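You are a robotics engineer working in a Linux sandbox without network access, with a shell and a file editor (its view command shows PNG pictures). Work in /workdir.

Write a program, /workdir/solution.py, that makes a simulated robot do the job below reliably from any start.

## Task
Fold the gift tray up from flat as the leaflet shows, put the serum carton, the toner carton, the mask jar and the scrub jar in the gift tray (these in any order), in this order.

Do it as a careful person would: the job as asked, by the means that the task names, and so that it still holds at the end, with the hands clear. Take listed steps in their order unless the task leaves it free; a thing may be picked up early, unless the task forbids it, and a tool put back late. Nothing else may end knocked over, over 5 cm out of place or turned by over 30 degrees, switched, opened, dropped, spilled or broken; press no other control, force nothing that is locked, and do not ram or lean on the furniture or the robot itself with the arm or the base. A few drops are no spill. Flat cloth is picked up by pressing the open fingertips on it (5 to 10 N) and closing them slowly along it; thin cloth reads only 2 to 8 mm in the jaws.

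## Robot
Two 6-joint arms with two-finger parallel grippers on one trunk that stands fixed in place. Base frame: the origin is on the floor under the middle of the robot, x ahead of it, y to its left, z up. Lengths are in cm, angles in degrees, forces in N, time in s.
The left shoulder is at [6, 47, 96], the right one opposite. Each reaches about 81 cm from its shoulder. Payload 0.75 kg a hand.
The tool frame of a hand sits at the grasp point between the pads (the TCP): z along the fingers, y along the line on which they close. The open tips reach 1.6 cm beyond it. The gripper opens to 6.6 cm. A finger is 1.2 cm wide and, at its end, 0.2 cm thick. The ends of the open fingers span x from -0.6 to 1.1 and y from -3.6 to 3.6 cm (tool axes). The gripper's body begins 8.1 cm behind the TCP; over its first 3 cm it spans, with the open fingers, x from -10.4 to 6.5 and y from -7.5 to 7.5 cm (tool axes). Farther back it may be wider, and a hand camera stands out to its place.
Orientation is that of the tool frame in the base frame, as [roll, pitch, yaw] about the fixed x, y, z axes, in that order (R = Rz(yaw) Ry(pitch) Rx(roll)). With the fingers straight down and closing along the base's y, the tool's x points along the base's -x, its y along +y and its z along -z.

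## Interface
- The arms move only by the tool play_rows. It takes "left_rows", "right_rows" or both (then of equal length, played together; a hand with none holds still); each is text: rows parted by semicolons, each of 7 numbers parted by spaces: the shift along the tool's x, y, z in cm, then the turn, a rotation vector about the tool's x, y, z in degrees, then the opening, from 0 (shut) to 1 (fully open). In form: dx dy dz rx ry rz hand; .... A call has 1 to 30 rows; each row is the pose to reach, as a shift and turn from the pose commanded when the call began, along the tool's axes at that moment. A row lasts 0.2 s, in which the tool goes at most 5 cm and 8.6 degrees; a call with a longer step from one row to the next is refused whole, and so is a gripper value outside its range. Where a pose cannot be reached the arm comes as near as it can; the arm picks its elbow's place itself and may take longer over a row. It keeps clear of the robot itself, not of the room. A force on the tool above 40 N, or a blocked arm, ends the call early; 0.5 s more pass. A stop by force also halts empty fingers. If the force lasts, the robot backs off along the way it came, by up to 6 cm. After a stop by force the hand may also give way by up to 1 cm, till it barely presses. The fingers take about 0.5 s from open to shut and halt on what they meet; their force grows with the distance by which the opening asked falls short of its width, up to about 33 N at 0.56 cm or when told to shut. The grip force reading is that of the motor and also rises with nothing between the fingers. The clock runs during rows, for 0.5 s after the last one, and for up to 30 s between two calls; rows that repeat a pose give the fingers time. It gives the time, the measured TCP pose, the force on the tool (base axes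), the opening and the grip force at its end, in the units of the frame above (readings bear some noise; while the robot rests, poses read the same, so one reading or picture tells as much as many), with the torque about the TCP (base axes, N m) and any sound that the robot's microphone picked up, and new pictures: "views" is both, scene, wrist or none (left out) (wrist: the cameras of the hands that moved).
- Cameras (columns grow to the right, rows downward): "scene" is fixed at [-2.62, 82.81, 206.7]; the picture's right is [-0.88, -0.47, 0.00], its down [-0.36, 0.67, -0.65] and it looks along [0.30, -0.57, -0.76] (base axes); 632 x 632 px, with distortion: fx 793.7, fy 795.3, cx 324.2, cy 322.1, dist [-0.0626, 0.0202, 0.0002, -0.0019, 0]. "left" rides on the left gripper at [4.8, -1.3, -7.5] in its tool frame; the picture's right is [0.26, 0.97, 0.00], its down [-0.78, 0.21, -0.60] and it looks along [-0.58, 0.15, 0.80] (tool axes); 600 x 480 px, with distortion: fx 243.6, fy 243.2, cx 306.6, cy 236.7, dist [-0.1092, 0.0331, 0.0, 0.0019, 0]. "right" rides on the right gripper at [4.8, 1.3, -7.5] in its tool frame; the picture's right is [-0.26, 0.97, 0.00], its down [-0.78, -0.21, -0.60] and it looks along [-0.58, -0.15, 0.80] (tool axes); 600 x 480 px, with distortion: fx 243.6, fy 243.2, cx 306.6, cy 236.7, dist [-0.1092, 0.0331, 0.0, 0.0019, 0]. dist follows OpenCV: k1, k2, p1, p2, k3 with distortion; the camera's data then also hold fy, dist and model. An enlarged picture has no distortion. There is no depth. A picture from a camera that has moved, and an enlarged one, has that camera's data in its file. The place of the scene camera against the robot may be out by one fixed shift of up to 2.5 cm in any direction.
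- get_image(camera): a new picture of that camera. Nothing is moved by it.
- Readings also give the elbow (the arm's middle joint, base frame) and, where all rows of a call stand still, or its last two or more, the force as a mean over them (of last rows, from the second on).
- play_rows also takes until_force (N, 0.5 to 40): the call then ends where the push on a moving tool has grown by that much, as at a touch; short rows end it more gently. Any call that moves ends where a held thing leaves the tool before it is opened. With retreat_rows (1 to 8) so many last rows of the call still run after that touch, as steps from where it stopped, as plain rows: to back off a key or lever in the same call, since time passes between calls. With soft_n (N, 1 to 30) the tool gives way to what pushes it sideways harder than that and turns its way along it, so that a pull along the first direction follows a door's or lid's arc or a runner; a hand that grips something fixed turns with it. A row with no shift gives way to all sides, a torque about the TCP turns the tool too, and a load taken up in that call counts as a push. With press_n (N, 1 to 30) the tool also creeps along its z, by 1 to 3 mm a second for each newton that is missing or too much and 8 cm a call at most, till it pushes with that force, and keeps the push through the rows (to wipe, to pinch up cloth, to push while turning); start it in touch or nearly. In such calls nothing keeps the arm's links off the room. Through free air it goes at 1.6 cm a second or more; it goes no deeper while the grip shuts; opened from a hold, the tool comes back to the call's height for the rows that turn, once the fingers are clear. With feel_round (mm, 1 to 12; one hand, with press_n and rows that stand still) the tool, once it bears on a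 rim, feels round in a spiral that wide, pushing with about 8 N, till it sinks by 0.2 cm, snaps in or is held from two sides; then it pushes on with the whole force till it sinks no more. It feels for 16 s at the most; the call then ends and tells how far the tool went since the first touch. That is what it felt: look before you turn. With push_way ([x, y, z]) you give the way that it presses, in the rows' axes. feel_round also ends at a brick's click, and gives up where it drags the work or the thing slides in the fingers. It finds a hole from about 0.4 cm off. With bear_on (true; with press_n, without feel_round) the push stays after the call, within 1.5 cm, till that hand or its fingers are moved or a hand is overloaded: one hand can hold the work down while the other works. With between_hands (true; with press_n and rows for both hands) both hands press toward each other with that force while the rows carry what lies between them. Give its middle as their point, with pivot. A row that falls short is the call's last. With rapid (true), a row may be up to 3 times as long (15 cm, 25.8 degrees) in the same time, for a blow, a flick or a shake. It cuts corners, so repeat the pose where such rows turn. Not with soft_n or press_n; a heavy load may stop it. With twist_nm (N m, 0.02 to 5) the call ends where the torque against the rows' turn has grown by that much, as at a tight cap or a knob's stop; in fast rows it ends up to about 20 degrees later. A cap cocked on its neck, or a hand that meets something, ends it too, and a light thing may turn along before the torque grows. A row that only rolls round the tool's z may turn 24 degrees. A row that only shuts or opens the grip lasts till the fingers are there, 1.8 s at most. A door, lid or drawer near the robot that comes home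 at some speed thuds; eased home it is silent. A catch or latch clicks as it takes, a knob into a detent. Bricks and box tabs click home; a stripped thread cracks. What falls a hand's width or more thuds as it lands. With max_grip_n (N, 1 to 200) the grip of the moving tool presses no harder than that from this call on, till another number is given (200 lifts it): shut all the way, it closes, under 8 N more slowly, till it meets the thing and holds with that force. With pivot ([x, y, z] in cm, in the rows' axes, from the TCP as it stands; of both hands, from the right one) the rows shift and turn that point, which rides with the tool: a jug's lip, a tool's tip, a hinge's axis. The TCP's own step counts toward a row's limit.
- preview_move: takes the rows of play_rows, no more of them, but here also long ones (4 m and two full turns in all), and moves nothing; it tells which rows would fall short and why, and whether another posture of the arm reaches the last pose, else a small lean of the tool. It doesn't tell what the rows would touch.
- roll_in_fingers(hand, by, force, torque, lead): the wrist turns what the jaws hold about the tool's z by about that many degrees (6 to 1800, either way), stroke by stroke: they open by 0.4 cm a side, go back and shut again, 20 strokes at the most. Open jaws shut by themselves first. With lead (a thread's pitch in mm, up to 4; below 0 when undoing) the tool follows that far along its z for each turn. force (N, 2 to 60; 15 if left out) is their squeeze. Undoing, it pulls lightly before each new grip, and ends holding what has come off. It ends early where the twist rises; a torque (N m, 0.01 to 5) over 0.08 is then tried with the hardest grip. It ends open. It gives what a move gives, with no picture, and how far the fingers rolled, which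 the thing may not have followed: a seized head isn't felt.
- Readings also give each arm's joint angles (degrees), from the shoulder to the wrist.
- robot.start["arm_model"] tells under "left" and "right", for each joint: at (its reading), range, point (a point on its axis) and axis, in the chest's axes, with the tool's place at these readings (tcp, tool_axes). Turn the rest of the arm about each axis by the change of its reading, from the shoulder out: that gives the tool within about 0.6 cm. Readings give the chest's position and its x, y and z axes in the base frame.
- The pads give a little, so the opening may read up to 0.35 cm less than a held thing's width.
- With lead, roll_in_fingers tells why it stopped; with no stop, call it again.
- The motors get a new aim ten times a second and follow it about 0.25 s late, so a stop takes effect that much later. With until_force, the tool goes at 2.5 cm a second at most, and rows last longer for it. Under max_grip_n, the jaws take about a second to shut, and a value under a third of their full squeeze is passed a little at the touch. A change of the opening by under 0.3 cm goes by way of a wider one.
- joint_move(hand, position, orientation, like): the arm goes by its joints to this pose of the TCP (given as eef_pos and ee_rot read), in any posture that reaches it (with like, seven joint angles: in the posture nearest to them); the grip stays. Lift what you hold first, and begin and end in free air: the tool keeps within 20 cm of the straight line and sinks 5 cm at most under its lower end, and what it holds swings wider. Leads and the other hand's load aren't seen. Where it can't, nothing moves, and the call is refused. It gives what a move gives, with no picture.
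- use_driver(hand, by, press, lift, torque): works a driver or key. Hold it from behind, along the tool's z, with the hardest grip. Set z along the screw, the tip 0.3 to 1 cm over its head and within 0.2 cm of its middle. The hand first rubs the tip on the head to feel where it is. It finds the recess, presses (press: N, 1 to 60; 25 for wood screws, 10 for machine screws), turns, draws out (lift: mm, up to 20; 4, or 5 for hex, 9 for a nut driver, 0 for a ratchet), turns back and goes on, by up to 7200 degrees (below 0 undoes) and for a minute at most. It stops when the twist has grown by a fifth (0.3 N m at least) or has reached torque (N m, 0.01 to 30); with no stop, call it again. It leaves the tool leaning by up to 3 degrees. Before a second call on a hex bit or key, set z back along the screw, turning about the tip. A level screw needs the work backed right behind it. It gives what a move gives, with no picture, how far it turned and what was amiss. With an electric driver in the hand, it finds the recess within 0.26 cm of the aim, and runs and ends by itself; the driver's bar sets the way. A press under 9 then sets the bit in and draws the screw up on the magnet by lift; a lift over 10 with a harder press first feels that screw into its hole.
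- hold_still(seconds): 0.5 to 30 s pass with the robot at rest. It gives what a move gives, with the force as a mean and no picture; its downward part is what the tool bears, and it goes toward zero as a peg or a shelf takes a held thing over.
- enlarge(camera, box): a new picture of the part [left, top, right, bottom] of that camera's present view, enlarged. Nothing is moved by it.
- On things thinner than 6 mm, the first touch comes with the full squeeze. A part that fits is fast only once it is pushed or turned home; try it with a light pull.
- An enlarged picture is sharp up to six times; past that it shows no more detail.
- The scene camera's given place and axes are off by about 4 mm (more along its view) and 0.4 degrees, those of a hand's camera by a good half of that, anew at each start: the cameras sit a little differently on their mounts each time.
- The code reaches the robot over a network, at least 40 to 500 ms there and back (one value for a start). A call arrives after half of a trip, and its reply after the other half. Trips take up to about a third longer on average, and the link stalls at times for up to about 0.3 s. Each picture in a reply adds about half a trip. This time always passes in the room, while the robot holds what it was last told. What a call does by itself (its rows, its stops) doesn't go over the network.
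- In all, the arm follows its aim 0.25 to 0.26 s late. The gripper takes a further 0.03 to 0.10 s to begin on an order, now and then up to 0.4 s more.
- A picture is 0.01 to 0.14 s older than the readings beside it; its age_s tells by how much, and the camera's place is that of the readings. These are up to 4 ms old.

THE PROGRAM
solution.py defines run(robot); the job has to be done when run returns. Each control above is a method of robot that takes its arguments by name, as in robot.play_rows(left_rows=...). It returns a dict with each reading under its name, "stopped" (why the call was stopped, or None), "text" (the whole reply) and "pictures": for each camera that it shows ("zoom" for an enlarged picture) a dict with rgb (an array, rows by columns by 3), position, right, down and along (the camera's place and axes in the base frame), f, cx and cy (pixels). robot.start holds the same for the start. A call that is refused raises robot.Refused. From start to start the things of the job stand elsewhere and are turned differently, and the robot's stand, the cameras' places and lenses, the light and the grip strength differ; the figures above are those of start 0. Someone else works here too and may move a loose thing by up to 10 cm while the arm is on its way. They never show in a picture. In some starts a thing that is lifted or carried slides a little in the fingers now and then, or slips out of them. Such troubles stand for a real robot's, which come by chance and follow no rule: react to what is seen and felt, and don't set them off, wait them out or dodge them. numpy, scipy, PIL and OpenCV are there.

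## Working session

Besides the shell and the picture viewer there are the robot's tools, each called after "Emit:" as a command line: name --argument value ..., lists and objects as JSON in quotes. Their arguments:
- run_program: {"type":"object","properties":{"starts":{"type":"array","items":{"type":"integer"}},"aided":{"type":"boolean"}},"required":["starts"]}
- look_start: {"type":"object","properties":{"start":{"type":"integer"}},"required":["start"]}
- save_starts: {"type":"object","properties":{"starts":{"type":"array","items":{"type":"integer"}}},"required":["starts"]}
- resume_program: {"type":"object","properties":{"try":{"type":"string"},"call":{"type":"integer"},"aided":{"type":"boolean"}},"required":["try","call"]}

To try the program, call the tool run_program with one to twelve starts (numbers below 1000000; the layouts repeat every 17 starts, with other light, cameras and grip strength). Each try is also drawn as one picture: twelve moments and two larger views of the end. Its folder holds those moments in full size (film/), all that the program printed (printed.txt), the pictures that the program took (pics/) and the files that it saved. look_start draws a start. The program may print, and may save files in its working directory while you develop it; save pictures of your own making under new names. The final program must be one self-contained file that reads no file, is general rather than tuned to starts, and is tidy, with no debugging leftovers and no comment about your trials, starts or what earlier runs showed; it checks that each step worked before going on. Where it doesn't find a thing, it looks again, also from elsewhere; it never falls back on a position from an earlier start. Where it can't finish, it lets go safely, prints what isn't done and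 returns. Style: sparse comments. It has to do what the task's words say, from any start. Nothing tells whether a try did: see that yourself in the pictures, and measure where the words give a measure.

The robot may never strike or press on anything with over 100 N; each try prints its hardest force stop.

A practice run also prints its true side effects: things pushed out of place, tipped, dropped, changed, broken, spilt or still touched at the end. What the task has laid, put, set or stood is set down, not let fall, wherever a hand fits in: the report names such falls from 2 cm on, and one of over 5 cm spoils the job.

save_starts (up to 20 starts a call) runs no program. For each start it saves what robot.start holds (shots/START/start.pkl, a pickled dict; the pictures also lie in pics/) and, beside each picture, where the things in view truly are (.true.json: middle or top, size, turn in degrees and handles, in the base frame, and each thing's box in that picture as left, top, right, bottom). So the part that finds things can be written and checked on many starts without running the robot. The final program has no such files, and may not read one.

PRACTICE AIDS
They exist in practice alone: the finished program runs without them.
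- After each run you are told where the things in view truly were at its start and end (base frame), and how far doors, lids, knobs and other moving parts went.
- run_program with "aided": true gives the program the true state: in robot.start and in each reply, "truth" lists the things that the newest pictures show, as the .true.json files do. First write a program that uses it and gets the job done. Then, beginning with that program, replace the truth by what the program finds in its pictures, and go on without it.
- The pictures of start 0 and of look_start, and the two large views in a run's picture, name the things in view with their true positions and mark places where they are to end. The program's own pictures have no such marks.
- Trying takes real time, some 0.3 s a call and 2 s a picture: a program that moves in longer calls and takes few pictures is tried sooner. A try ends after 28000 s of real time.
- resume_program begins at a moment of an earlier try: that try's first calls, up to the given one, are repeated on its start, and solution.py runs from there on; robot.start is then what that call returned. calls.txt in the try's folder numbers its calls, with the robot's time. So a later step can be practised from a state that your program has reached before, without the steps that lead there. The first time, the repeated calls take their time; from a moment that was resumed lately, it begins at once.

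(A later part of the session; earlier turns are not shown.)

Emit:
run_program --starts '[0,4,10,13,3,15]' --aided true

```text
start 0: the program ran to its end; ended at 127 s after 73 calls; force stops 0; side effects: gift tray is still touched; picture: runs/063_start0/film.png
truly, at the start (base frame, cm): gift tray middle [51.9, 1.5, 74.9], turned -90.0 degrees; serum carton middle [58.6, 28.6, 76.5], turned 174.0 degrees; gift tray inside top [52.3, 1.5, 75.1], turned -90.0 degrees; toner carton middle [66.9, -30.9, 76.5], turned 141.0 degrees; mask jar middle [57.6, 35.8, 76.8], turned 168.0 degrees; scrub jar middle [41.6, -23.2, 76.8], turned 66.0 degrees; gift tray right front ear middle [42.4, -13.9, 74.9], turned to 0.0 degrees (shut 90.0, open 0.0); gift tray front wall middle [42.2, 1.5, 74.9], turned to 0.0 degrees (shut 90.0, open 0.0); gift tray right outer wall middle [52.0, -13.6, 74.9], turned to 0.0 degrees (shut 90.0, open 0.0); gift tray right wall top middle [52.0, -16.5, 74.9], turned to 0.0 degrees (shut 90.0, open 0.0); gift tray right inner wall middle [52.0, -19.4, 74.9], turned to 0.0 degrees (shut 90.0, open 0.0); blue work board middle [53.9, 1.5, 74.4], turned -90.0 degrees; gift tray right back ear middle [61.5, -13.9, 74.9], turned to 0.0 degrees (shut 90.0, open 0.0); gift tray left front ear middle [42.3, 16.9, 74.9], turned to 0.0 degrees (shut 90.0, open 0.0); gift tray back wall middle [61.6, 1.6, 74.9], turned to 0.0 degrees (shut 90.0, open 0.0); gift tray left outer wall middle [51.8, 16.7, 74.9], turned to 0.0 degrees (shut 90.0, open 0.0)
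truly, at the end (base frame, cm): gift tray middle [43.8, 1.7, 74.9], turned -90.0 degrees; serum carton middle [58.6, 28.7, 76.5], turned 174.0 degrees; gift tray inside top [44.2, 1.7, 75.1], turned -90.0 degrees; toner carton middle [66.9, -30.9, 76.5], turned 141.0 degrees; mask jar middle [57.6, 35.9, 76.8], turned 168.0 degrees; scrub jar middle [41.5, -31.5, 76.8], turned 66.0 degrees; gift tray front wall middle [36.7, 1.7, 77.5], turned to 91.4 degrees (shut 90.0, open 0.0); gift tray left back ear middle [53.3, 17.1, 75.8], turned to 0.2 degrees (shut 90.0, open 0.0); gift tray back wall middle [53.4, 1.7, 75.8], turned to 19.5 degrees (shut 90.0, open 0.0); blue work board middle [53.9, 1.5, 74.4], turned -90.0 degrees; gift tray left outer wall middle [43.8, 16.9, 74.9], turned to 0.0 degrees (shut 90.0, open 0.0); gift tray left wall top middle [43.8, 19.8, 74.9], turned to -0.0 degrees (shut 90.0, open 0.0); gift tray left inner wall middle [43.8, 22.6, 74.9], turned to 0.0 degrees (shut 90.0, open 0.0); gift tray right outer wall middle [43.8, -13.4, 74.9], turned to 0.0 degrees (shut 90.0, open 0.0); gift tray left front ear middle [34.7, 16.5, 77.4], turned to -39.1 degrees (shut 90.0, open 0.0); gift tray right front ear middle [34.7, -13.0, 77.4], turned to -39.1 degrees (shut 90.0, open 0.0)
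truly, parts that move: gift tray right front ear turns from 90 (shut) to 0 (open) degrees: 0 at the start, -74 to 1.1 on the way, -39.1 at the end; gift tray front wall turns from 90 (shut) to 0 (open) degrees: 0 at the start, -1.2 to 159.4 on the way, 91.4 at the end; gift tray right outer wall turns from 90 (shut) to 0 (open) degrees: 0 at the start, 0 to 2 on the way, 0 at the end; gift tray right wall top turns from 90 (shut) to 0 (open) degrees: 0 at the start, 0 to 0 on the way, -0 at the end; gift tray right inner wall turns from 90 (shut) to 0 (open) degrees: 0 at the start, 0 to 0 on the way, 0 at the end; gift tray right back ear turns from 90 (shut) to 0 (open) degrees: 0 at the start, 0 to 0.2 on the way, 0.2 at the end; gift tray left front ear turns from 90 (shut) to 0 (open) degrees: 0 at the start, -74 to 0.8 on the way, -39.1 at the end; gift tray back wall turns from 90 (shut) to 0 (open) degrees: 0 at the start, -0.1 to 51.1 on the way, 19.5 at the end
ide].plan(some, step) for side, some in ways.items()}
                               ~~~~~~~~~~~~~~~~~~~~~^^^^^^^^^^^^
  File "solution.py", line 186, in plan
    raise Trouble(f'the {self.name} hand cannot reach {np.round(way.p, 1)}')
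<run_path>.Trouble: the left hand cannot reach [53.9 11.7 77.6]

start 4: the program ran to its end; ended at 357 s after 187 calls; force stops 0; side effects: none; picture: runs/063_start4/film.png
truly, at the start (base frame, cm): gift tray middle [39.2, 6.1, 74.9], turned -88.0 degrees; serum carton middle [29.0, 41.6, 76.5], turned 84.0 degrees; gift tray inside top [39.6, 6.1, 75.1], turned -88.0 degrees; toner carton middle [32.0, -27.8, 76.5], turned -112.0 degrees; mask jar middle [55.9, 26.7, 76.8], turned 121.0 degrees; scrub jar middle [57.7, -3.8, 76.8], turned -161.0 degrees; gift tray left inner wall middle [38.7, 27.0, 74.9], turned to 0.0 degrees (shut 90.0, open 0.0); gift tray left wall top middle [38.8, 24.2, 74.9], turned to 0.0 degrees (shut 90.0, open 0.0); gift tray left outer wall middle [38.8, 21.3, 74.9], turned to 0.0 degrees (shut 90.0, open 0.0); gift tray left back ear middle [48.4, 21.8, 74.9], turned to 0.0 degrees (shut 90.0, open 0.0); gift tray left front ear middle [29.2, 21.3, 74.9], turned to 0.0 degrees (shut 90.0, open 0.0); gift tray right front ear middle [30.1, -9.5, 74.9], turned to 0.0 degrees (shut 90.0, open 0.0); gift tray right outer wall middle [39.6, -9.0, 74.9], turned to 0.0 degrees (shut 90.0, open 0.0); gift tray front wall middle [29.5, 5.9, 74.9], turned to 0.0 degrees (shut 90.0, open 0.0); gift tray right wall top middle [39.7, -11.9, 74.9], turned to 0.0 degrees (shut 90.0, open 0.0); blue work board middle [41.2, 6.2, 74.4], turned -88.0 degrees
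truly, at the end (base frame, cm): gift tray middle [33.8, 6.9, 74.9], turned -64.0 degrees; serum carton middle [29.0, 41.6, 76.5], turned 84.0 degrees; gift tray inside top [34.2, 7.1, 75.1], turned -64.0 degrees; toner carton middle [32.0, -27.7, 76.5], turned -112.0 degrees; mask jar middle [55.9, 26.7, 76.8], turned 121.0 degrees; scrub jar middle [53.4, -17.1, 76.8], turned -158.0 degrees; gift tray right inner wall middle [39.6, -5.1, 80.2], turned to 71.2 degrees (shut 90.0, open 0.0); gift tray right wall top middle [40.7, -7.3, 79.3], turned to 43.9 degrees (shut 90.0, open 0.0); gift tray right outer wall middle [40.0, -5.9, 77.0], turned to 51.1 degrees (shut 90.0, open 0.0); gift tray right front ear middle [35.5, -6.0, 77.6], turned to 87.8 degrees (shut 90.0, open 0.0); gift tray right back ear middle [42.7, -2.5, 77.3], turned to 89.3 degrees (shut 90.0, open 0.0); gift tray left front ear middle [24.9, 15.9, 77.6], turned to 93.7 degrees (shut 90.0, open 0.0); gift tray left back ear middle [32.0, 19.6, 77.3], turned to 90.2 degrees (shut 90.0, open 0.0); gift tray left wall top middle [26.0, 23.1, 75.0], turned to 0.9 degrees (shut 90.0, open 0.0); gift tray left outer wall middle [27.2, 20.5, 75.0], turned to 0.2 degrees (shut 90.0, open 0.0); gift tray left inner wall middle [24.7, 25.7, 75.1], turned to 0.7 degrees (shut 90.0, open 0.0)
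truly, parts that move: gift tray left inner wall turns from 90 (shut) to 0 (open) degrees: 0 at the start, 0 to 0.7 on the way, 0.7 at the end; gift tray left wall top turns from 90 (shut) to 0 (open) degrees: 0 at the start, 0 to 0.9 on the way, 0.9 at the end; gift tray left outer wall turns from 90 (shut) to 0 (open) degrees: 0 at the start, 0 to 1.8 on the way, 0.2 at the end; gift tray left back ear turns from 90 (shut) to 0 (open) degrees: 0 at the start, -78.5 to 166.6 on the way, 90.2 at the end; gift tray left front ear turns from 90 (shut) to 0 (open) degrees: 0 at the start, -74.3 to 172 on the way, 93.7 at the end; gift tray right front ear turns from 90 (shut) to 0 (open) degrees: 0 at the start, -69.9 to 166.2 on the way, 87.8 at the end; gift tray right outer wall turns from 90 (shut) to 0 (open) degrees: 0 at the start, 0 to 90.5 on the way, 51.1 at the end; gift tray front wall turns from 90 (shut) to 0 (open) degrees: 0 at the start, -0.3 to 159.5 on the way, 86.2 at the end
choose(side, make, [(FRONT, 0), (BACK, 0), (FRONT, 5)]))
                 ~~~~~~~~~~~^^^^^^^^^^^^^^^^^^^^^^^^^^^^^^^^^^^^^^^^^^^^^^^^^
  File "solution.py", line 356, in choose
    raise Trouble(f'the {SIDES[side]} hand cannot reach its work')
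<run_path>.Trouble: the left hand cannot reach its work

start 10: the program ran to its end; ended at 585 s after 284 calls; force stops 0; side effects: none; picture: runs/063_start10/film.png
truly, at the start (base frame, cm): gift tray middle [39.9, 2.4, 74.9], turned -91.0 degrees; serum carton middle [32.2, 40.6, 76.3], turned -22.0 degrees; gift tray inside top [40.3, 2.4, 75.1], turned -91.0 degrees; toner carton middle [57.2, -19.3, 76.5], turned 108.0 degrees; mask jar middle [49.6, 43.4, 76.0], turned 176.0 degrees; scrub jar middle [57.8, -2.9, 76.8], turned -123.0 degrees; gift tray right front ear middle [30.0, -12.8, 74.9], turned to 0.0 degrees (shut 90.0, open 0.0); gift tray right outer wall middle [39.6, -12.8, 74.9], turned to 0.0 degrees (shut 90.0, open 0.0); gift tray right wall top middle [39.6, -15.7, 74.9], turned to -0.0 degrees (shut 90.0, open 0.0); gift tray right inner wall middle [39.5, -18.5, 74.9], turned to -0.0 degrees (shut 90.0, open 0.0); gift tray left inner wall middle [40.4, 23.2, 74.9], turned to -0.0 degrees (shut 90.0, open 0.0); gift tray left wall top middle [40.3, 20.4, 74.9], turned to -0.0 degrees (shut 90.0, open 0.0); gift tray left front ear middle [30.7, 18.0, 74.9], turned to 0.0 degrees (shut 90.0, open 0.0); gift tray left outer wall middle [40.3, 17.5, 74.9], turned to 0.0 degrees (shut 90.0, open 0.0); gift tray front wall middle [30.2, 2.6, 74.9], turned to -0.0 degrees (shut 90.0, open 0.0); gift tray right back ear middle [49.2, -13.2, 74.9], turned to 0.0 degrees (shut 90.0, open 0.0)
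truly, at the end (base frame, cm): gift tray middle [39.2, 3.2, 74.9], turned -94.0 degrees; serum carton middle [40.1, 11.0, 76.8], turned -3.0 degrees; gift tray inside top [39.6, 3.2, 75.1], turned -94.0 degrees; toner carton middle [39.7, -4.6, 76.8], turned -6.0 degrees; mask jar middle [42.8, 3.4, 77.1], turned 172.0 degrees; scrub jar middle [36.8, 2.6, 77.1], turned -107.0 degrees; gift tray right wall top middle [38.4, -9.1, 80.0], turned to 91.7 degrees (shut 90.0, open 0.0); gift tray left wall top middle [40.0, 15.4, 80.0], turned to 92.7 degrees (shut 90.0, open 0.0); gift tray right outer wall middle [38.4, -9.4, 77.5], turned to 89.5 degrees (shut 90.0, open 0.0); gift tray left outer wall middle [40.0, 15.8, 77.5], turned to 89.5 degrees (shut 90.0, open 0.0); gift tray right inner wall middle [38.4, -8.7, 77.5], turned to 87.5 degrees (shut 90.0, open 0.0); gift tray left inner wall middle [40.0, 15.1, 77.5], turned to 86.5 degrees (shut 90.0, open 0.0); gift tray back wall middle [46.3, 2.7, 77.5], turned to 91.5 degrees (shut 90.0, open 0.0); gift tray front wall middle [32.1, 3.7, 77.5], turned to 91.5 degrees (shut 90.0, open 0.0); blue work board middle [41.9, 2.4, 74.4], turned -91.0 degrees; leaflet middle [73.9, 26.0, 87.3], turned -90.0 degrees
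truly, parts that move: gift tray right front ear turns from 90 (shut) to 0 (open) degrees: 0 at the start, -77.5 to 161.3 on the way, 89.6 at the end; gift tray right outer wall turns from 90 (shut) to 0 (open) degrees: 0 at the start, 0 to 90.5 on the way, 89.5 at the end; gift tray right wall top turns from 90 (shut) to 0 (open) degrees: -0 at the start, -0 to 99.4 on the way, 91.7 at the end; gift tray right inner wall turns from 90 (shut) to 0 (open) degrees: -0 at the start, -0 to 111 on the way, 87.5 at the end; gift tray left inner wall turns from 90 (shut) to 0 (open) degrees: -0 at the start, -0 to 110.4 on the way, 86.5 at the end; gift tray left wall top turns from 90 (shut) to 0 (open) degrees: -0 at the start, -0 to 99.6 on the way, 92.7 at the end; gift tray left front ear turns from 90 (shut) to 0 (open) degrees: 0 at the start, -77.5 to 169.4 on the way, 89.6 at the end; gift tray left outer wall turns from 90 (shut) to 0 (open) degrees: 0 at the start, 0 to 90.5 on the way, 89.5 at the end

start 13: the program ran to its end; ended at 542 s after 289 calls; force stops 0; side effects: none; picture: runs/063_start13/film.png
truly, at the start (base frame, cm): gift tray middle [39.0, -5.0, 74.9], turned -89.0 degrees; serum carton middle [43.3, 32.0, 76.4], turned -35.0 degrees; gift tray inside top [39.4, -5.0, 75.1], turned -89.0 degrees; toner carton middle [57.4, -1.2, 76.5], turned 132.0 degrees; mask jar middle [30.1, 36.4, 76.0], turned -174.0 degrees; scrub jar middle [31.5, -32.0, 76.8], turned -93.0 degrees; gift tray left front ear middle [29.2, 10.3, 74.9], turned to 0.0 degrees (shut 90.0, open 0.0); gift tray front wall middle [29.3, -5.1, 74.9], turned to 0.0 degrees (shut 90.0, open 0.0); gift tray right front ear middle [29.7, -20.6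, 74.9], turned to 0.0 degrees (shut 90.0, open 0.0); gift tray left outer wall middle [38.8, 10.1, 74.9], turned to 0.0 degrees (shut 90.0, open 0.0); gift tray left wall top middle [38.8, 13.0, 74.9], turned to 0.0 degrees (shut 90.0, open 0.0); gift tray left inner wall middle [38.8, 15.9, 74.9], turned to 0.0 degrees (shut 90.0, open 0.0); gift tray right outer wall middle [39.2, -20.2, 74.9], turned to 0.0 degrees (shut 90.0, open 0.0); blue work board middle [41.0, -5.0, 74.4], turned -89.0 degrees; gift tray right wall top middle [39.3, -23.1, 74.9], turned to 0.0 degrees (shut 90.0, open 0.0); gift tray right inner wall middle [39.3, -25.9, 74.9], turned to 0.0 degrees (shut 90.0, open 0.0)
truly, at the end (base frame, cm): gift tray middle [40.4, -4.8, 74.9], turned -90.0 degrees; serum carton middle [40.2, 1.9, 76.8], turned -3.0 degrees; gift tray inside top [40.8, -4.8, 75.1], turned -90.0 degrees; toner carton middle [40.5, -12.2, 76.8], turned 179.0 degrees; mask jar middle [37.5, -5.7, 77.1], turned 165.0 degrees; scrub jar middle [43.5, -4.7, 77.1], turned -92.0 degrees; gift tray left inner wall middle [40.3, 9.2, 79.6], turned to 75.2 degrees (shut 90.0, open 0.0); gift tray right wall top middle [40.4, -17.1, 80.0], turned to 92.1 degrees (shut 90.0, open 0.0); gift tray left wall top middle [40.3, 11.6, 78.7], turned to 49.8 degrees (shut 90.0, open 0.0); gift tray left front ear middle [36.3, 7.6, 77.4], turned to 88.2 degrees (shut 90.0, open 0.0); gift tray right outer wall middle [40.4, -17.4, 77.5], turned to 89.5 degrees (shut 90.0, open 0.0); gift tray left outer wall middle [40.3, 9.7, 76.6], turned to 41.2 degrees (shut 90.0, open 0.0); gift tray right inner wall middle [40.4, -16.7, 77.5], turned to 87.1 degrees (shut 90.0, open 0.0); gift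 tray left back ear middle [44.2, 7.5, 77.3], turned to 89.1 degrees (shut 90.0, open 0.0); gift tray right front ear middle [36.4, -17.1, 77.4], turned to 89.6 degrees (shut 90.0, open 0.0); gift tray front wall middle [33.2, -4.8, 77.5], turned to 89.3 degrees (shut 90.0, open 0.0)
truly, parts that move: gift tray left front ear turns from 90 (shut) to 0 (open) degrees: 0 at the start, -72.9 to 169.7 on the way, 88.2 at the end; gift tray front wall turns from 90 (shut) to 0 (open) degrees: 0 at the start, 0 to 159.1 on the way, 89.3 at the end; gift tray right front ear turns from 90 (shut) to 0 (open) degrees: 0 at the start, -72.9 to 164.3 on the way, 89.6 at the end; gift tray left outer wall turns from 90 (shut) to 0 (open) degrees: 0 at the start, 0 to 90.5 on the way, 41.2 at the end; gift tray left wall top turns from 90 (shut) to 0 (open) degrees: 0 at the start, 0 to 99.9 on the way, 49.8 at the end; gift tray left inner wall turns from 90 (shut) to 0 (open) degrees: 0 at the start, 0 to 133.1 on the way, 75.2 at the end; gift tray right outer wall turns from 90 (shut) to 0 (open) degrees: 0 at the start, 0 to 90.5 on the way, 89.5 at the end; gift tray right wall top turns from 90 (shut) to 0 (open) degrees: 0 at the start, 0 to 98.8 on the way, 92.1 at the end

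start 3: the program ran to its end; ended at 571 s after 297 calls; force stops 0; side effects: none; picture: runs/063_start3/film.png
truly, at the start (base frame, cm): gift tray middle [50.0, -3.4, 74.9], turned -91.0 degrees; serum carton middle [67.0, 19.8, 76.5], turned 68.0 degrees; gift tray inside top [50.4, -3.4, 75.1], turned -91.0 degrees; toner carton middle [61.5, -32.8, 76.5], turned 122.0 degrees; mask jar middle [41.1, 29.2, 76.8], turned 154.0 degrees; scrub jar middle [37.4, -32.6, 76.8], turned -24.0 degrees; gift tray left front ear middle [40.7, 12.2, 74.9], turned to 0.0 degrees (shut 90.0, open 0.0); gift tray front wall middle [40.3, -3.2, 74.9], turned to 0.0 degrees (shut 90.0, open 0.0); gift tray left outer wall middle [50.3, 11.8, 74.9], turned to 0.0 degrees (shut 90.0, open 0.0); gift tray left wall top middle [50.4, 14.6, 74.9], turned to 0.0 degrees (shut 90.0, open 0.0); gift tray left inner wall middle [50.4, 17.5, 74.9], turned to 0.0 degrees (shut 90.0, open 0.0); blue work board middle [52.0, -3.4, 74.4], turned -91.0 degrees; gift tray left back ear middle [59.9, 11.8, 74.9], turned to 0.0 degrees (shut 90.0, open 0.0); gift tray right front ear middle [40.1, -18.6, 74.9], turned to 0.0 degrees (shut 90.0, open 0.0); gift tray back wall middle [59.7, -3.6, 74.9], turned to 0.0 degrees (shut 90.0, open 0.0); gift tray right outer wall middle [49.7, -18.5, 74.9], turned to 0.0 degrees (shut 90.0, open 0.0)
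truly, at the end (base frame, cm): gift tray middle [33.8, -3.0, 74.9], turned -90.0 degrees; serum carton middle [33.6, 4.8, 76.8], turned 0.0 degrees; gift tray inside top [34.1, -3.0, 75.1], turned -90.0 degrees; toner carton middle [33.5, -10.5, 76.8], turned 179.0 degrees; mask jar middle [30.0, -2.4, 76.3], turned 153.0 degrees; scrub jar middle [34.8, -3.1, 77.3], turned -26.0 degrees; gift tray right wall top middle [32.6, -15.3, 79.9], turned to 92.3 degrees (shut 90.0, open 0.0); gift tray left wall top middle [32.8, 9.3, 79.8], turned to 93.0 degrees (shut 90.0, open 0.0); gift tray right outer wall middle [33.1, -15.6, 77.4], turned to 89.4 degrees (shut 90.0, open 0.0); gift tray right inner wall middle [33.1, -14.9, 77.4], turned to 86.9 degrees (shut 90.0, open 0.0); gift tray left outer wall middle [33.3, 9.6, 77.4], turned to 89.4 degrees (shut 90.0, open 0.0); gift tray left inner wall middle [33.3, 8.9, 77.4], turned to 86.2 degrees (shut 90.0, open 0.0); gift tray right front ear middle [29.1, -15.2, 76.6], turned to 89.6 degrees (shut 90.0, open 0.0); gift tray right back ear middle [42.8, -18.5, 77.5], turned to 0.6 degrees (shut 90.0, open 0.0); gift tray left front ear middle [29.3, 9.3, 76.6], turned to 89.6 degrees (shut 90.0, open 0.0); gift tray left back ear middle [43.0, 12.4, 77.6], turned to 3.9 degrees (shut 90.0, open 0.0)
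truly, parts that move: gift tray left front ear turns from 90 (shut) to 0 (open) degrees: 0 at the start, -77.7 to 168.4 on the way, 89.6 at the end; gift tray front wall turns from 90 (shut) to 0 (open) degrees: 0 at the start, -3.3 to 160.6 on the way, 87 at the end; gift tray left outer wall turns from 90 (shut) to 0 (open) degrees: 0 at the start, 0 to 90.5 on the way, 89.4 at the end; gift tray left wall top turns from 90 (shut) to 0 (open) degrees: 0 at the start, -0.1 to 98.6 on the way, 93 at the end; gift tray left inner wall turns from 90 (shut) to 0 (open) degrees: 0 at the start, 0 to 110.7 on the way, 86.2 at the end; gift tray left back ear turns from 90 (shut) to 0 (open) degrees: 0 at the start, -1.6 to 16.8 on the way, 3.9 at the end; gift tray right front ear turns from 90 (shut) to 0 (open) degrees: 0 at the start, -77.7 to 170.2 on the way, 89.6 at the end; gift tray back wall turns from 90 (shut) to 0 (open) degrees: 0 at the start, 0 to 74 on the way, 14.1 at the end

start 15: the program ran to its end; ended at 619 s after 283 calls; force stops 0; side effects: none; picture: runs/063_start15/film.png
truly, at the start (base frame, cm): gift tray middle [46.1, 6.9, 74.9], turned -91.0 degrees; serum carton middle [48.4, 44.5, 76.4], turned -94.0 degrees; gift tray inside top [46.5, 6.9, 75.1], turned -91.0 degrees; toner carton middle [49.9, -23.4, 76.5], turned 117.0 degrees; mask jar middle [63.6, 28.7, 76.8], turned -133.0 degrees; scrub jar middle [62.2, -13.6, 76.8], turned -41.0 degrees; gift tray right front ear middle [36.3, -8.4, 74.9], turned to 0.0 degrees (shut 90.0, open 0.0); gift tray right inner wall middle [45.8, -14.0, 74.9], turned to 0.0 degrees (shut 90.0, open 0.0); gift tray right wall top middle [45.8, -11.2, 74.9], turned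 to 0.0 degrees (shut 90.0, open 0.0); gift tray right outer wall middle [45.9, -8.3, 74.9], turned to 0.0 degrees (shut 90.0, open 0.0); gift tray right back ear middle [55.4, -8.7, 74.9], turned to 0.0 degrees (shut 90.0, open 0.0); gift tray left front ear middle [36.8, 22.5, 74.9], turned to 0.0 degrees (shut 90.0, open 0.0); gift tray front wall middle [36.4, 7.0, 74.9], turned to 0.0 degrees (shut 90.0, open 0.0); gift tray left outer wall middle [46.4, 22.0, 74.9], turned to 0.0 degrees (shut 90.0, open 0.0); gift tray left wall top middle [46.4, 24.9, 74.9], turned to 0.0 degrees (shut 90.0, open 0.0); gift tray left inner wall middle [46.5, 27.7, 74.9], turned to 0.0 degrees (shut 90.0, open 0.0)
truly, at the end (base frame, cm): gift tray middle [36.5, 8.4, 74.9], turned -75.0 degrees; serum carton middle [34.5, 15.9, 76.8], turned -166.0 degrees; gift tray inside top [36.9, 8.5, 75.1], turned -75.0 degrees; toner carton middle [38.5, 1.0, 76.8], turned -165.0 degrees; mask jar middle [39.6, 9.7, 77.1], turned -137.0 degrees; scrub jar middle [34.0, 7.6, 77.1], turned -26.0 degrees; gift tray left wall top middle [33.3, 20.2, 80.0], turned to 93.1 degrees (shut 90.0, open 0.0); gift tray right wall top middle [39.7, -3.5, 80.0], turned to 92.8 degrees (shut 90.0, open 0.0); gift tray left outer wall middle [33.2, 20.5, 77.5], turned to 89.4 degrees (shut 90.0, open 0.0); gift tray left inner wall middle [33.4, 19.8, 77.5], turned to 86.1 degrees (shut 90.0, open 0.0); gift tray right outer wall middle [39.8, -3.8, 77.5], turned to 89.4 degrees (shut 90.0, open 0.0); gift tray right inner wall middle [39.6, -3.1, 77.5], turned to 86.4 degrees (shut 90.0, open 0.0); gift tray left back ear middle [41.6, 25.6, 76.0], turned to 12.1 degrees (shut 90.0, open 0.0);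 gift tray right back ear middle [49.5, -3.9, 76.5], turned to 20.8 degrees (shut 90.0, open 0.0); gift tray front wall middle [29.7, 6.5, 77.5], turned to 91.4 degrees (shut 90.0, open 0.0); blue work board middle [48.2, 6.8, 74.4], turned -91.0 degrees
truly, parts that move: gift tray right front ear turns from 90 (shut) to 0 (open) degrees: 0 at the start, -72.9 to 166.3 on the way, 89.6 at the end; gift tray right inner wall turns from 90 (shut) to 0 (open) degrees: 0 at the start, 0 to 111.5 on the way, 86.4 at the end; gift tray right wall top turns from 90 (shut) to 0 (open) degrees: 0 at the start, -0.1 to 98.9 on the way, 92.8 at the end; gift tray right outer wall turns from 90 (shut) to 0 (open) degrees: 0 at the start, 0 to 90.4 on the way, 89.4 at the end; gift tray right back ear turns from 90 (shut) to 0 (open) degrees: 0 at the start, -1.6 to 40.7 on the way, 20.8 at the end; gift tray left front ear turns from 90 (shut) to 0 (open) degrees: 0 at the start, -75.3 to 165.9 on the way, 89.6 at the end; gift tray front wall turns from 90 (shut) to 0 (open) degrees: 0 at the start, 0 to 159.8 on the way, 91.4 at the end; gift tray left outer wall turns from 90 (shut) to 0 (open) degrees: 0 at the start, 0 to 90.5 on the way, 89.4 at the end
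```

```bash
cd /workdir; for s in 0 4 10 13 3 15; do echo == $s; grep -E "glance|>>|Trouble" runs/063_start$s/log.txt | cut -c1-170; done
```

```text
== 0
glance 0  T51.9,1.5,0
glance 1  T51.9,1.5,0
glance 3  T51.9,1.5,0
glance 4  T43.3,1.6,-1
glance 5 bw=20 fw=42 T43.8,1.7,0
glance 6 bw=20 fw=91 lfe=-39 rfe=-39 T43.8,1.7,0
    raise Trouble(f'the {self.name} hand cannot reach {np.round(way.p, 1)}')
<run_path>.Trouble: the left hand cannot reach [53.9 11.7 77.6]
== 4
glance 0  T39.2,6.1,2
glance 1  T39.2,6.1,2
glance 3  T39.2,6.1,2
glance 4 bw=17 fw=39 T40.3,6.6,8
glance 5 bw=18 fw=92 lfe=-40 rfe=-38 T40.3,6.6,8
glance 6 bw=92 fw=92 lbe=-42 lfe=-40 rbe=-42 rfe=-38 T39.7,6.6,10
glance 7 bw=92 fw=82 lbe=-42 lfe=-32 rbe=-42 rfe=89 T39.2,6.7,13
glance 8 bw=84 fw=82 lbe=-42 lfe=-34 rbe=89 rfe=88 T39.2,6.8,12
glance 9 bw=84 fw=75 lbe=-41 lfe=94 rbe=89 rfe=83 T39.4,6.5,7
glance 10 bw=83 fw=75 lbe=90 lfe=94 rbe=89 rfe=83 T39.4,6.4,9
glance 11 bw=83 fw=77 lbe=90 lfe=94 rbe=88 rfe=69 row=15 T34.4,7.4,29
glance 12 bw=91 fw=86 lbe=90 lfe=94 rbe=90 rfe=89 riw=11 row=47 rwt=47 T34.2,7.3,28
glance 13 bw=91 fw=86 lbe=90 lfe=94 rbe=89 rfe=88 riw=71 row=51 rwt=44 T33.8,6.9,26
glance 14 bw=91 fw=86 lbe=90 lfe=94 rbe=89 rfe=88 riw=71 row=51 rwt=44 T33.8,6.9,26
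    raise Trouble(f'the {SIDES[side]} hand cannot reach its work')
<run_path>.Trouble: the left hand cannot reach its work
== 10
glance 0  T39.9,2.4,-1
glance 1  T39.9,2.4,-1
glance 4  T39.9,2.4,-1
glance 5 bw=21 fw=44 T40.5,3.2,-1
glance 6 bw=21 fw=93 lfe=-42 rfe=-42 T40.6,3.2,0
glance 7 bw=93 fw=93 lbe=-43 lfe=-42 rbe=-43 rfe=-42 T40.4,3.2,0
glance 8 bw=93 fw=83 lbe=-43 lfe=-38 rbe=-42 rfe=88 T40.2,3.6,2
glance 9 bw=83 fw=83 lbe=-38 lfe=-39 rbe=89 rfe=88 T40.6,3.6,1
glance 10 bw=83 fw=82 lbe=-38 lfe=92 rbe=88 rfe=83 T40.6,3.4,0
glance 11 bw=83 fw=82 lbe=90 lfe=92 rbe=88 rfe=83 T40.7,3.5,2
glance 12 bw=83 fw=84 lbe=90 lfe=92 rbe=87 rfe=86 row=21 T40.9,3.1,1
glance 13 bw=91 fw=90 lbe=90 lfe=92 rbe=90 rfe=90 riw=11 row=49 rwt=45 T40.8,3.3,0
   >> heard: click, click
glance 14 bw=91 fw=90 lbe=89 lfe=92 rbe=90 rfe=90 riw=99 row=90 rwt=80 T40.7,3.3,0
glance 15 bw=91 fw=90 lbe=89 lfe=92 rbe=90 rfe=90 riw=87 row=89 rwt=92 T40.7,3.3,0
glance 16 bw=91 fw=91 lbe=88 lfe=88 low=21 rbe=90 rfe=90 riw=87 row=90 rwt=92 T39.4,3.5,-4
glance 17 bw=92 fw=92 lbe=88 lfe=91 low=86 lwt=51 rbe=90 rfe=90 riw=87 row=90 rwt=92 T39.3,3.4,-3
   >> heard: click, click
glance 18 bw=92 fw=92 lbe=90 lfe=90 liw=97 low=90 lwt=82 rbe=90 rfe=90 riw=88 row=90 rwt=92 T39.2,3.5,-3
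glance 19 bw=92 fw=92 lbe=90 lfe=90 liw=86 low=90 lwt=93 rbe=90 rfe=90 riw=88 row=90 rwt=92 T39.2,3.5,-3
glance 24 bw=92 fw=92 lbe=90 lfe=90 liw=86 low=90 lwt=93 rbe=90 rfe=90 riw=88 row=90 rwt=92 T39.2,3.2,-4
== 13
glance 0  T39.0,-5.0,1
glance 1  T39.0,-5.0,1
glance 4  T39.0,-5.0,1
glance 5 bw=20 fw=43 T39.6,-5.3,-1
glance 6 bw=20 fw=91 lfe=-38 rfe=-38 T39.6,-5.3,-1
glance 7 bw=93 fw=91 lbe=-43 lfe=-38 rbe=-43 rfe=-38 T39.6,-5.4,-1
glance 8 bw=92 fw=82 lbe=-42 lfe=-34 rbe=-42 rfe=86 T39.4,-5.0,2
glance 9 bw=83 fw=82 lbe=-40 lfe=-34 rbe=89 rfe=86 T39.7,-5.1,1
glance 10 bw=83 fw=81 lbe=-40 lfe=91 rbe=89 rfe=86 T39.7,-5.3,-1
glance 11 bw=83 fw=81 lbe=90 lfe=91 rbe=87 rfe=86 T39.8,-5.2,2
glance 12 bw=83 fw=81 lbe=90 lfe=91 rbe=87 rfe=85 row=21 T40.9,-5.1,-2
glance 13 bw=91 fw=89 lbe=90 lfe=91 rbe=90 rfe=89 row=48 rwt=51 T40.8,-5.0,-2
   >> stopped in row 15 (right hand): the held thing left the tool; the commanded pose is now the measured one
   >> heard: click, click
glance 14 bw=91 fw=89 lbe=90 lfe=91 rbe=90 rfe=90 riw=96 row=90 rwt=83 T40.8,-4.9,-2
glance 15 bw=91 fw=89 lbe=90 lfe=91 rbe=90 rfe=90 riw=87 row=89 rwt=92 T40.8,-4.9,-2
glance 16 bw=91 fw=90 lbe=89 lfe=91 low=21 rbe=90 rfe=90 riw=87 row=90 rwt=92 T40.8,-4.7,-1
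glance 17 bw=92 fw=90 lbe=90 lfe=92 low=90 lwt=53 rbe=90 rfe=90 riw=87 row=90 rwt=92 T40.5,-4.7,0
glance 18 bw=92 fw=90 lbe=89 lfe=89 liw=73 low=52 lwt=48 rbe=90 rfe=90 riw=87 row=90 rwt=92 T40.4,-4.7,0
glance 19 bw=92 fw=90 lbe=89 lfe=89 liw=73 low=52 lwt=48 rbe=90 rfe=90 riw=87 row=90 rwt=92 T40.4,-4.7,0
glance 24 bw=92 fw=89 lbe=89 lfe=88 liw=75 low=41 lwt=50 rbe=90 rfe=90 riw=87 row=90 rwt=92 T40.4,-4.8,0
== 3
glance 0  T50.0,-3.4,-1
glance 1  T50.0,-3.4,-1
glance 4  T50.0,-3.4,-1
glance 5  T41.1,-3.3,0
glance 6 bw=19 fw=42 T41.9,-3.8,-3
glance 7 bw=19 fw=93 lfe=-42 rfe=-42 T41.9,-3.8,-3
glance 8 bw=35 fw=93 lfe=-42 rfe=-42 T40.6,-4.1,-9
glance 9 bw=35 fw=79 lfe=-42 rfe=91 T40.8,-4.0,-8
glance 10 bw=26 fw=79 lfe=-42 rbe=-2 rfe=90 T41.1,-4.2,-7
glance 11 bw=26 fw=78 lfe=89 rfe=87 T41.3,-4.5,-9
glance 12 bw=26 fw=78 lbe=-2 lfe=89 rfe=87 T41.5,-4.4,-10
glance 13 bw=26 fw=87 lfe=89 rfe=71 row=12 T36.7,-1.9,12
glance 14 bw=27 fw=86 lfe=89 rfe=91 row=51 rwt=45 T36.7,-1.8,12
   >> stopped in row 15 (right hand): the held thing left the tool; the commanded pose is now the measured one
   >> heard: click, click
glance 15 bw=27 fw=87 lfe=89 rfe=90 riw=99 row=90 rwt=80 T36.6,-1.8,11
glance 16 bw=27 fw=87 lfe=89 rfe=90 riw=86 row=89 rwt=93 T36.6,-1.8,11
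glance 17 bw=14 fw=90 lbe=4 lfe=78 low=10 rfe=90 riw=87 row=89 rwt=92 T34.0,-2.8,0
glance 18 bw=14 fw=87 lbe=4 lfe=89 low=47 lwt=51 rfe=90 riw=87 row=89 rwt=92 T33.9,-3.0,0
   >> stopped in row 15 (left hand): the held thing left the tool; the commanded pose is now the measured one
   >> heard: click, click
glance 19 bw=14 fw=87 lbe=4 lfe=90 liw=98 low=90 lwt=81 rfe=90 riw=87 row=89 rwt=92 T33.9,-3.0,0
glance 20 bw=14 fw=87 lbe=4 lfe=90 liw=86 low=89 lwt=93 rfe=90 riw=87 row=89 rwt=92 T33.9,-3.0,-1
glance 25 bw=14 fw=87 lbe=4 lfe=90 liw=86 low=89 lwt=93 rfe=90 riw=87 row=89 rwt=92 T33.8,-3.0,0
== 15
glance 0  T46.1,6.9,-1
glance 1  T46.1,6.9,-1
glance 3  T46.1,6.9,-1
glance 4  T40.2,6.9,0
glance 5 bw=21 fw=44 T40.4,7.0,1
glance 6 bw=21 fw=93 lfe=-41 rfe=-40 T40.4,7.0,1
glance 7 bw=34 fw=92 lfe=-41 rfe=-40 T38.8,7.4,8
glance 8 bw=34 fw=82 lfe=-41 rfe=89 T38.6,7.5,8
glance 9 bw=25 fw=82 lfe=-41 rbe=-2 rfe=89 T38.9,7.4,9
glance 10 bw=25 fw=80 lfe=90 rfe=89 T39.1,7.3,7
glance 11 bw=25 fw=80 lbe=-2 lfe=90 rfe=89 T39.4,7.5,6
glance 12 bw=9 fw=84 lfe=90 rbe=13 rfe=83 row=16 T37.2,7.7,16
glance 13 bw=16 fw=88 lfe=90 rbe=32 rfe=89 riw=9 row=48 rwt=49 T37.2,7.8,16
   >> stopped in row 15 (right hand): the held thing left the tool; the commanded pose is now the measured one
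   >> heard: click, click
glance 14 bw=16 fw=88 lfe=90 rbe=21 rfe=90 riw=98 row=90 rwt=81 T37.0,7.8,15
glance 15 bw=16 fw=88 lfe=90 rbe=21 rfe=90 riw=86 row=89 rwt=93 T36.9,7.7,15
glance 16 bw=9 fw=91 lbe=12 lfe=90 low=18 rbe=21 rfe=90 riw=86 row=89 rwt=93 T36.4,8.3,15
glance 17 bw=9 fw=91 lbe=12 lfe=90 low=84 lwt=51 rbe=21 rfe=90 riw=86 row=89 rwt=93 T36.5,8.2,14
   >> heard: click, click
glance 18 bw=9 fw=91 lbe=12 lfe=90 liw=98 low=90 lwt=81 rbe=21 rfe=90 riw=86 row=89 rwt=93 T36.5,8.1,15
glance 19 bw=9 fw=91 lbe=12 lfe=90 liw=86 low=89 lwt=93 rbe=21 rfe=90 riw=86 row=89 rwt=93 T36.5,8.2,15
glance 24 bw=9 fw=91 lbe=12 lfe=90 liw=86 low=89 lwt=93 rbe=21 rfe=90 riw=86 row=89 rwt=93 T36.5,8.4,15
```

View /workdir/runs/063_start10/film.png

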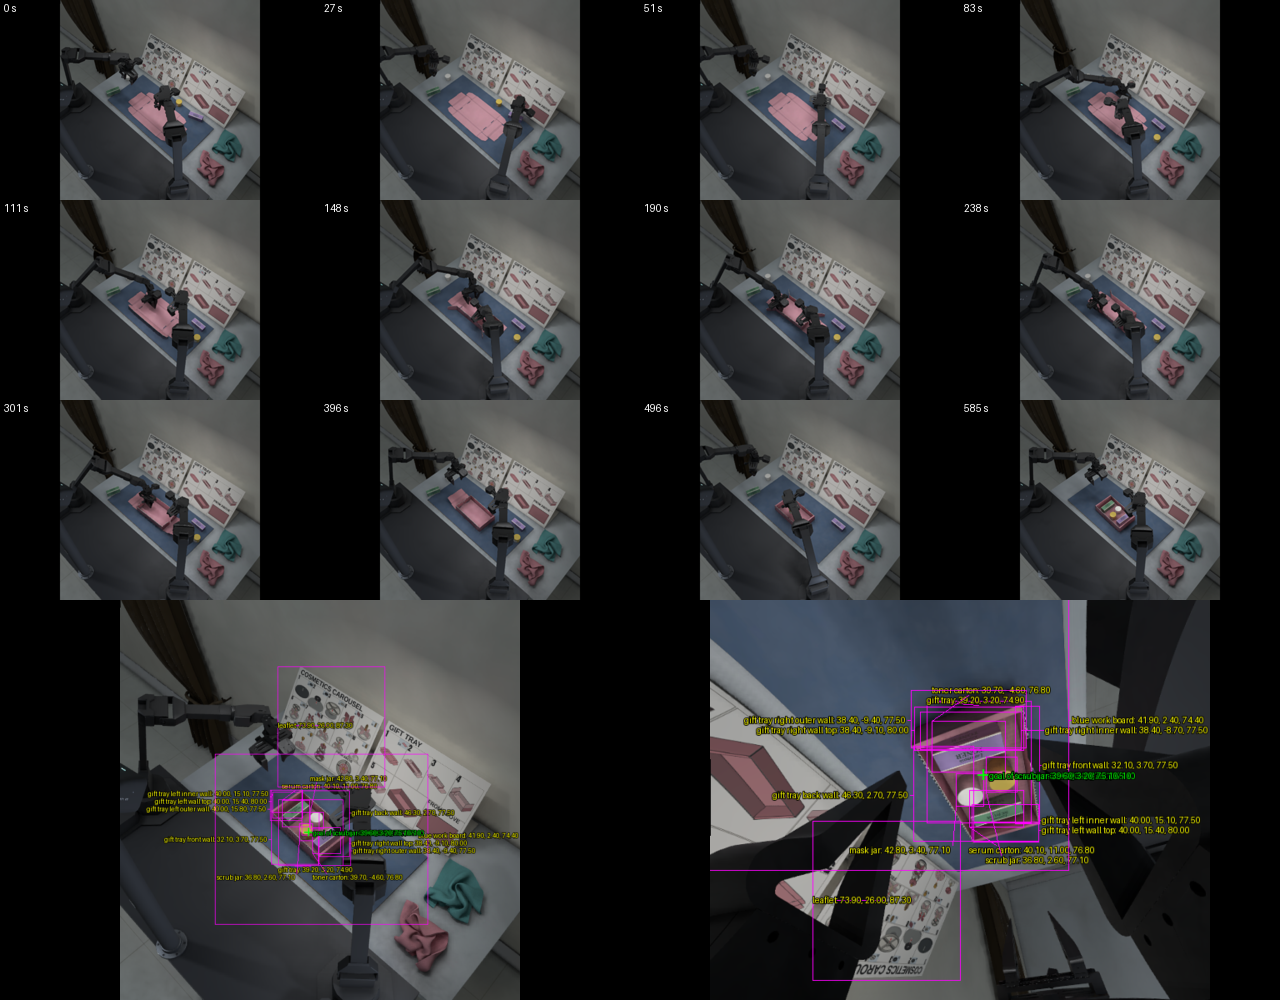

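```bash
cd /workdir; cat > seg <<'E'
#!/bin/bash
# seg RUN FROM TO  (glance numbers)
awk -v a="glance $2 " -v b="glance $3 " 'index($0,a)==1{p=1} p{print} index($0,b)==1{exit}' /workdir/runs/$1/log.txt | sed -e 's/ q5=[0-9]*//' -e 's/\. \+/ /g' -e 's/\[ \+/[/g' -e 's/  */ /g' -e 's/ [lr][bf]e=-[34][0-9]//g' | cut -c1-${W:-170}
E
chmod +x seg; ./seg 063_start3 7 8; ./seg 063_start15 6 7; ./seg 063_start10 6 7; ./seg 063_start0 6 7 | head -8
```

```text
glance 7 bw=19 fw=93 T41.9,-3.8,-3
[78] hold l [-1.8 1.9 2.3] w0.00 e[-0.3 -0.1 -0.2] o0.0 F[0 2 2.] bw=19 fw=93 T41.9,-3.8,-3
[79] touch l [-1.7 1.8 0.6] w0.00 e[-0.2 -0.2 0.5] o0.0 F[-8 9 14.] bw=19 fw=93 T42.0,-3.8,-3
[80] hold l [-1.9 2.1 0.3] w0.00 e[-0.4 0 0.1] o0.3 F[4 -8 10.] bw=19 fw=93 T42.0,-3.8,-3
[81] fold_wall r [12.7 -6.1 2.4][6.4 -6.6 4 ] w6.57 e[-0.2 -0 -0.1] o0.1 F[1 1 1.] bw=19 fw=93 T42.0,-3.8,-3
[82] fold_wall r [10.9 -5.7 1.1][4.6 -6.3 2.9] w6.63 e[-0.7 0.3 0.4] o0.1 F[14 4 -2.] bw=34 fw=93 T41.9,-3.7,-3
[83] fold_wall r [6.4 -7 3 ][-0 -7.4 4.7] w6.63 e[0.6 -0.9 -0.4] o0.1 F[16 4 -4.] bw=74 fw=93 T40.6,-4.1,-9
[84] fold_wall r [11.8 -6.3 6.9][5.4 -6.9 8.5] w6.58 e[-0 -0.3 -0.1] o0.1 F[-0 1 -4.] bw=35 fw=93 T40.6,-4.1,-9
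[85] crease r [12.5 -6.4 1.5] w0.00 e[-0.3 -0.4 -0.5] o0.1 F[-9 -4 2.] bw=35 fw=93 T40.6,-4.1,-9
[87] crease r [0.8 -6.9 0.2] w0.00 e[-2.5 -0.6 -1.8] o0.1 F[4 3 20.] bw=35 fw=93 T40.6,-4.1,-9
[88] crease r [8.9 -6.1 7.9] w0.00 e[-0.1 -0.1 -0.1] o0.1 F[-0 0 -3.] bw=35 fw=93 T40.6,-4.1,-9
[89] let_go l [-2.8 1.9 7.8] w0.00 e[0 -0 -0.2] o0.3 F[1 -1 -3.] bw=35 fw=93 T40.6,-4.1,-9
[90] look l [-3.2 17.1 20.1][3.3 17.1 20.1] w6.55 e[0 0.1 0.1] o0.3 F[-0 -0 -3.] bw=35 fw=93 T40.6,-4.1,-9
[90] look r [3.2 -17.1 20 ][-3.4 -17.1 20 ] w6.56 e[-0.1 -0.1 0 ] o0.1 F[4 2 -1.] bw=35 fw=93 T40.6,-4.1,-9
glance 8 bw=35 fw=93 T40.6,-4.1,-9
glance 6 bw=21 fw=93 T40.4,7.0,1
[65] hold r [-1.7 -2 2.6] w0.00 e[-0.2 0 0.1] o0.0 F[0 1 1.] bw=21 fw=93 T40.4,7.0,1
[66] touch r [-1.6 -1.8 0.8] w0.00 e[-0.1 0.2 0.7] o0.0 F[-6 -10 15.] bw=21 fw=93 T40.4,7.0,1
[67] hold r [-1.8 -2.2 0.3] w0.00 e[-0.3 -0.1 0.1] o0.5 F[5 9 11.] bw=21 fw=93 T40.4,7.0,1
[68] fold_wall l [6.4 6.8 3.9][12.7 6.2 2.3] w6.55 e[-0.1 0.2 -0.2] o-0.3 F[2 -1 2.] bw=21 fw=93 T40.4,7.0,1
[69] fold_wall l [4.4 6.2 2.5][10.7 5.6 0.6] w6.60 e[-0.7 -0.4 -0.1] o-0.3 F[12 -3 -4.] bw=32 fw=93 T40.4,7.0,1
[70] fold_wall l [-0.5 7.3 4.5][5.9 6.8 2.7] w6.60 e[0.1 0.8 -0.6] o-0.3 F[14 -2 -7.] bw=71 fw=92 T38.8,7.4,8
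[71] fold_wall l [5.5 6.6 8.4][11.9 6.1 6.8] w6.56 e[0.1 0.1 -0.2] o-0.3 F[0 -0 -3.] bw=34 fw=92 T38.8,7.4,8
[72] crease l [12.8 6.2 1.9] w0.00 e[0 0.2 -0.1] o-0.3 F[-5 3 3.] bw=34 fw=92 T38.8,7.4,8
[74] crease l [1 7 0.2] w0.00 e[-2.3 0.8 -1.8] o-0.3 F[4 -2 20.] bw=34 fw=92 T38.8,7.4,8
[75] crease l [8.9 5.9 8.1] w0.00 e[-0.1 -0.1 0.1] o-0.3 F[-0 0 -3.] bw=34 fw=92 T38.8,7.4,8
[76] let_go r [-3.1 -2 8.1] w0.00 e[-0.1 0 0.1] o0.5 F[1 -1 -4.] bw=34 fw=92 T38.8,7.4,8
[77] look l [-3.2 17.2 20.1][3.4 17.2 20.1] w6.60 e[0 0.2 0.1] o-0.3 F[6 -2 -0.] bw=34 fw=92 T38.8,7.4,8
[77] look r [3.3 -17.1 20 ][-3.2 -17 20 ] w6.57 e[0.1 -0.1 0 ] o0.5 F[1 -1 -3.] bw=34 fw=92 T38.8,7.4,8
glance 7 bw=34 fw=92 T38.8,7.4,8
glance 6 bw=21 fw=93 T40.6,3.2,0
[67] hold r [-1.7 -1.8 2.5] w0.00 e[-0.3 0.2 -0 ] o0.0 F[2 1 2.] bw=21 fw=93 T40.6,3.2,0
[68] touch r [-1.9 -2 0.1] w0.00 e[-0.4 0 -0 ] o0.0 F[-7 -7 10.] bw=21 fw=93 T40.6,3.2,0
[69] hold r [-1.9 -1.9 0.3] w0.00 e[-0.5 0.1 0.1] o-0.2 F[-1 2 19.] bw=21 fw=93 T40.6,3.2,0
[70] fold_wall l [6.1 6.6 4 ][12.5 6.1 2.4] w6.58 e[-0.3 0.1 -0.1] o0.2 F[-3 2 2.] bw=21 fw=93 T40.6,3.2,0
[71] fold_wall l [4.6 6.4 3 ][10.9 5.8 1.1] w6.58 e[-0.6 -0.2 0.4] o0.2 F[15 -5 -3.] bw=35 fw=93 T40.6,3.2,0
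[72] fold_wall l [-0.5 6.7 5.1][5.8 6.1 3.4] w6.58 e[0.1 0.1 0.1] o0.2 F[14 -6 -2.] bw=113 fw=93 T40.5,3.2,0
[73] fold_wall l [5.3 6.6 8.2][11.7 6 6.6] w6.58 e[-0.1 -0 -0.4] o0.2 F[1 -1 -3.] bw=56 fw=93 T40.5,3.2,0
[74] crease l [12.9 6.3 1.9] w0.01 e[0.1 0.3 -0.1] o0.2 F[-4 1 2.] bw=56 fw=93 T40.5,3.2,0
[76] crease l [2.9 6.5 1.6] w0.01 e[-0.5 0.4 -0.4] o0.2 F[12 -9 18.] bw=161 fw=93 lbe=-79 rbe=-79 T40.4,3.2,0
[77] crease l [9 5.9 7.8] w0.01 e[-0 -0.1 -0.2] o0.2 F[0 -1 -3.] bw=93 fw=93 T40.4,3.2,0
[78] let_go r [-2.2 -1.8 7.8] w0.00 e[-0.1 0.1 -0.2] o-0.2 F[0 0 -4.] bw=93 fw=93 T40.4,3.2,0
[79] look l [-3 17.1 20 ][3.5 17.1 20 ] w6.57 e[0.3 0.1 0 ] o0.2 F[5 -3 1.] bw=93 fw=93 T40.4,3.2,0
[79] look r [3.1 -17 20 ][-3.4 -17 20 ] w6.55 e[-0.1 0 -0 ] o-0.2 F[0 1 -2.] bw=93 fw=93 T40.4,3.2,0
glance 7 bw=93 fw=93 T40.4,3.2,0
glance 6 bw=20 fw=91 T43.8,1.7,0
[70] hold r [-1.8 1.2 2.4] w0.00 e[-0.3 0.2 -0.1] o0.0 F[2 2 3.] bw=20 fw=91 T43.8,1.7,0
[71] touch r [-1.9 0.9 0.1] w0.00 e[-0.4 -0.1 0 ] o0.0 F[-7 -9 9.] bw=20 fw=91 T43.8,1.7,0
[72] hold r [-1.9 0.9 0.3] w0.00 e[-0.4 -0 0 ] o-0.2 F[-6 -5 22.] bw=20 fw=91 T43.8,1.7,0
[73] fold_wall l [6.4 9.9 3.5][12.7 9.1 1.9] w6.57 e[-0.1 0.1 -0.5] o-0.7 F[-7 4 2.] bw=20 fw=91 T43.8,1.7,0
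[73] fold_wall l [6.4 9.9 3.5][12.7 9.1 1.9] w6.57 e[-0.1 0.1 -0.5] o-0.7 F[-7 4 2.] bw=20 fw=91 T43.8,1.7,0
Traceback (most recent call last):
 File "solution.py", line 866, in run
```

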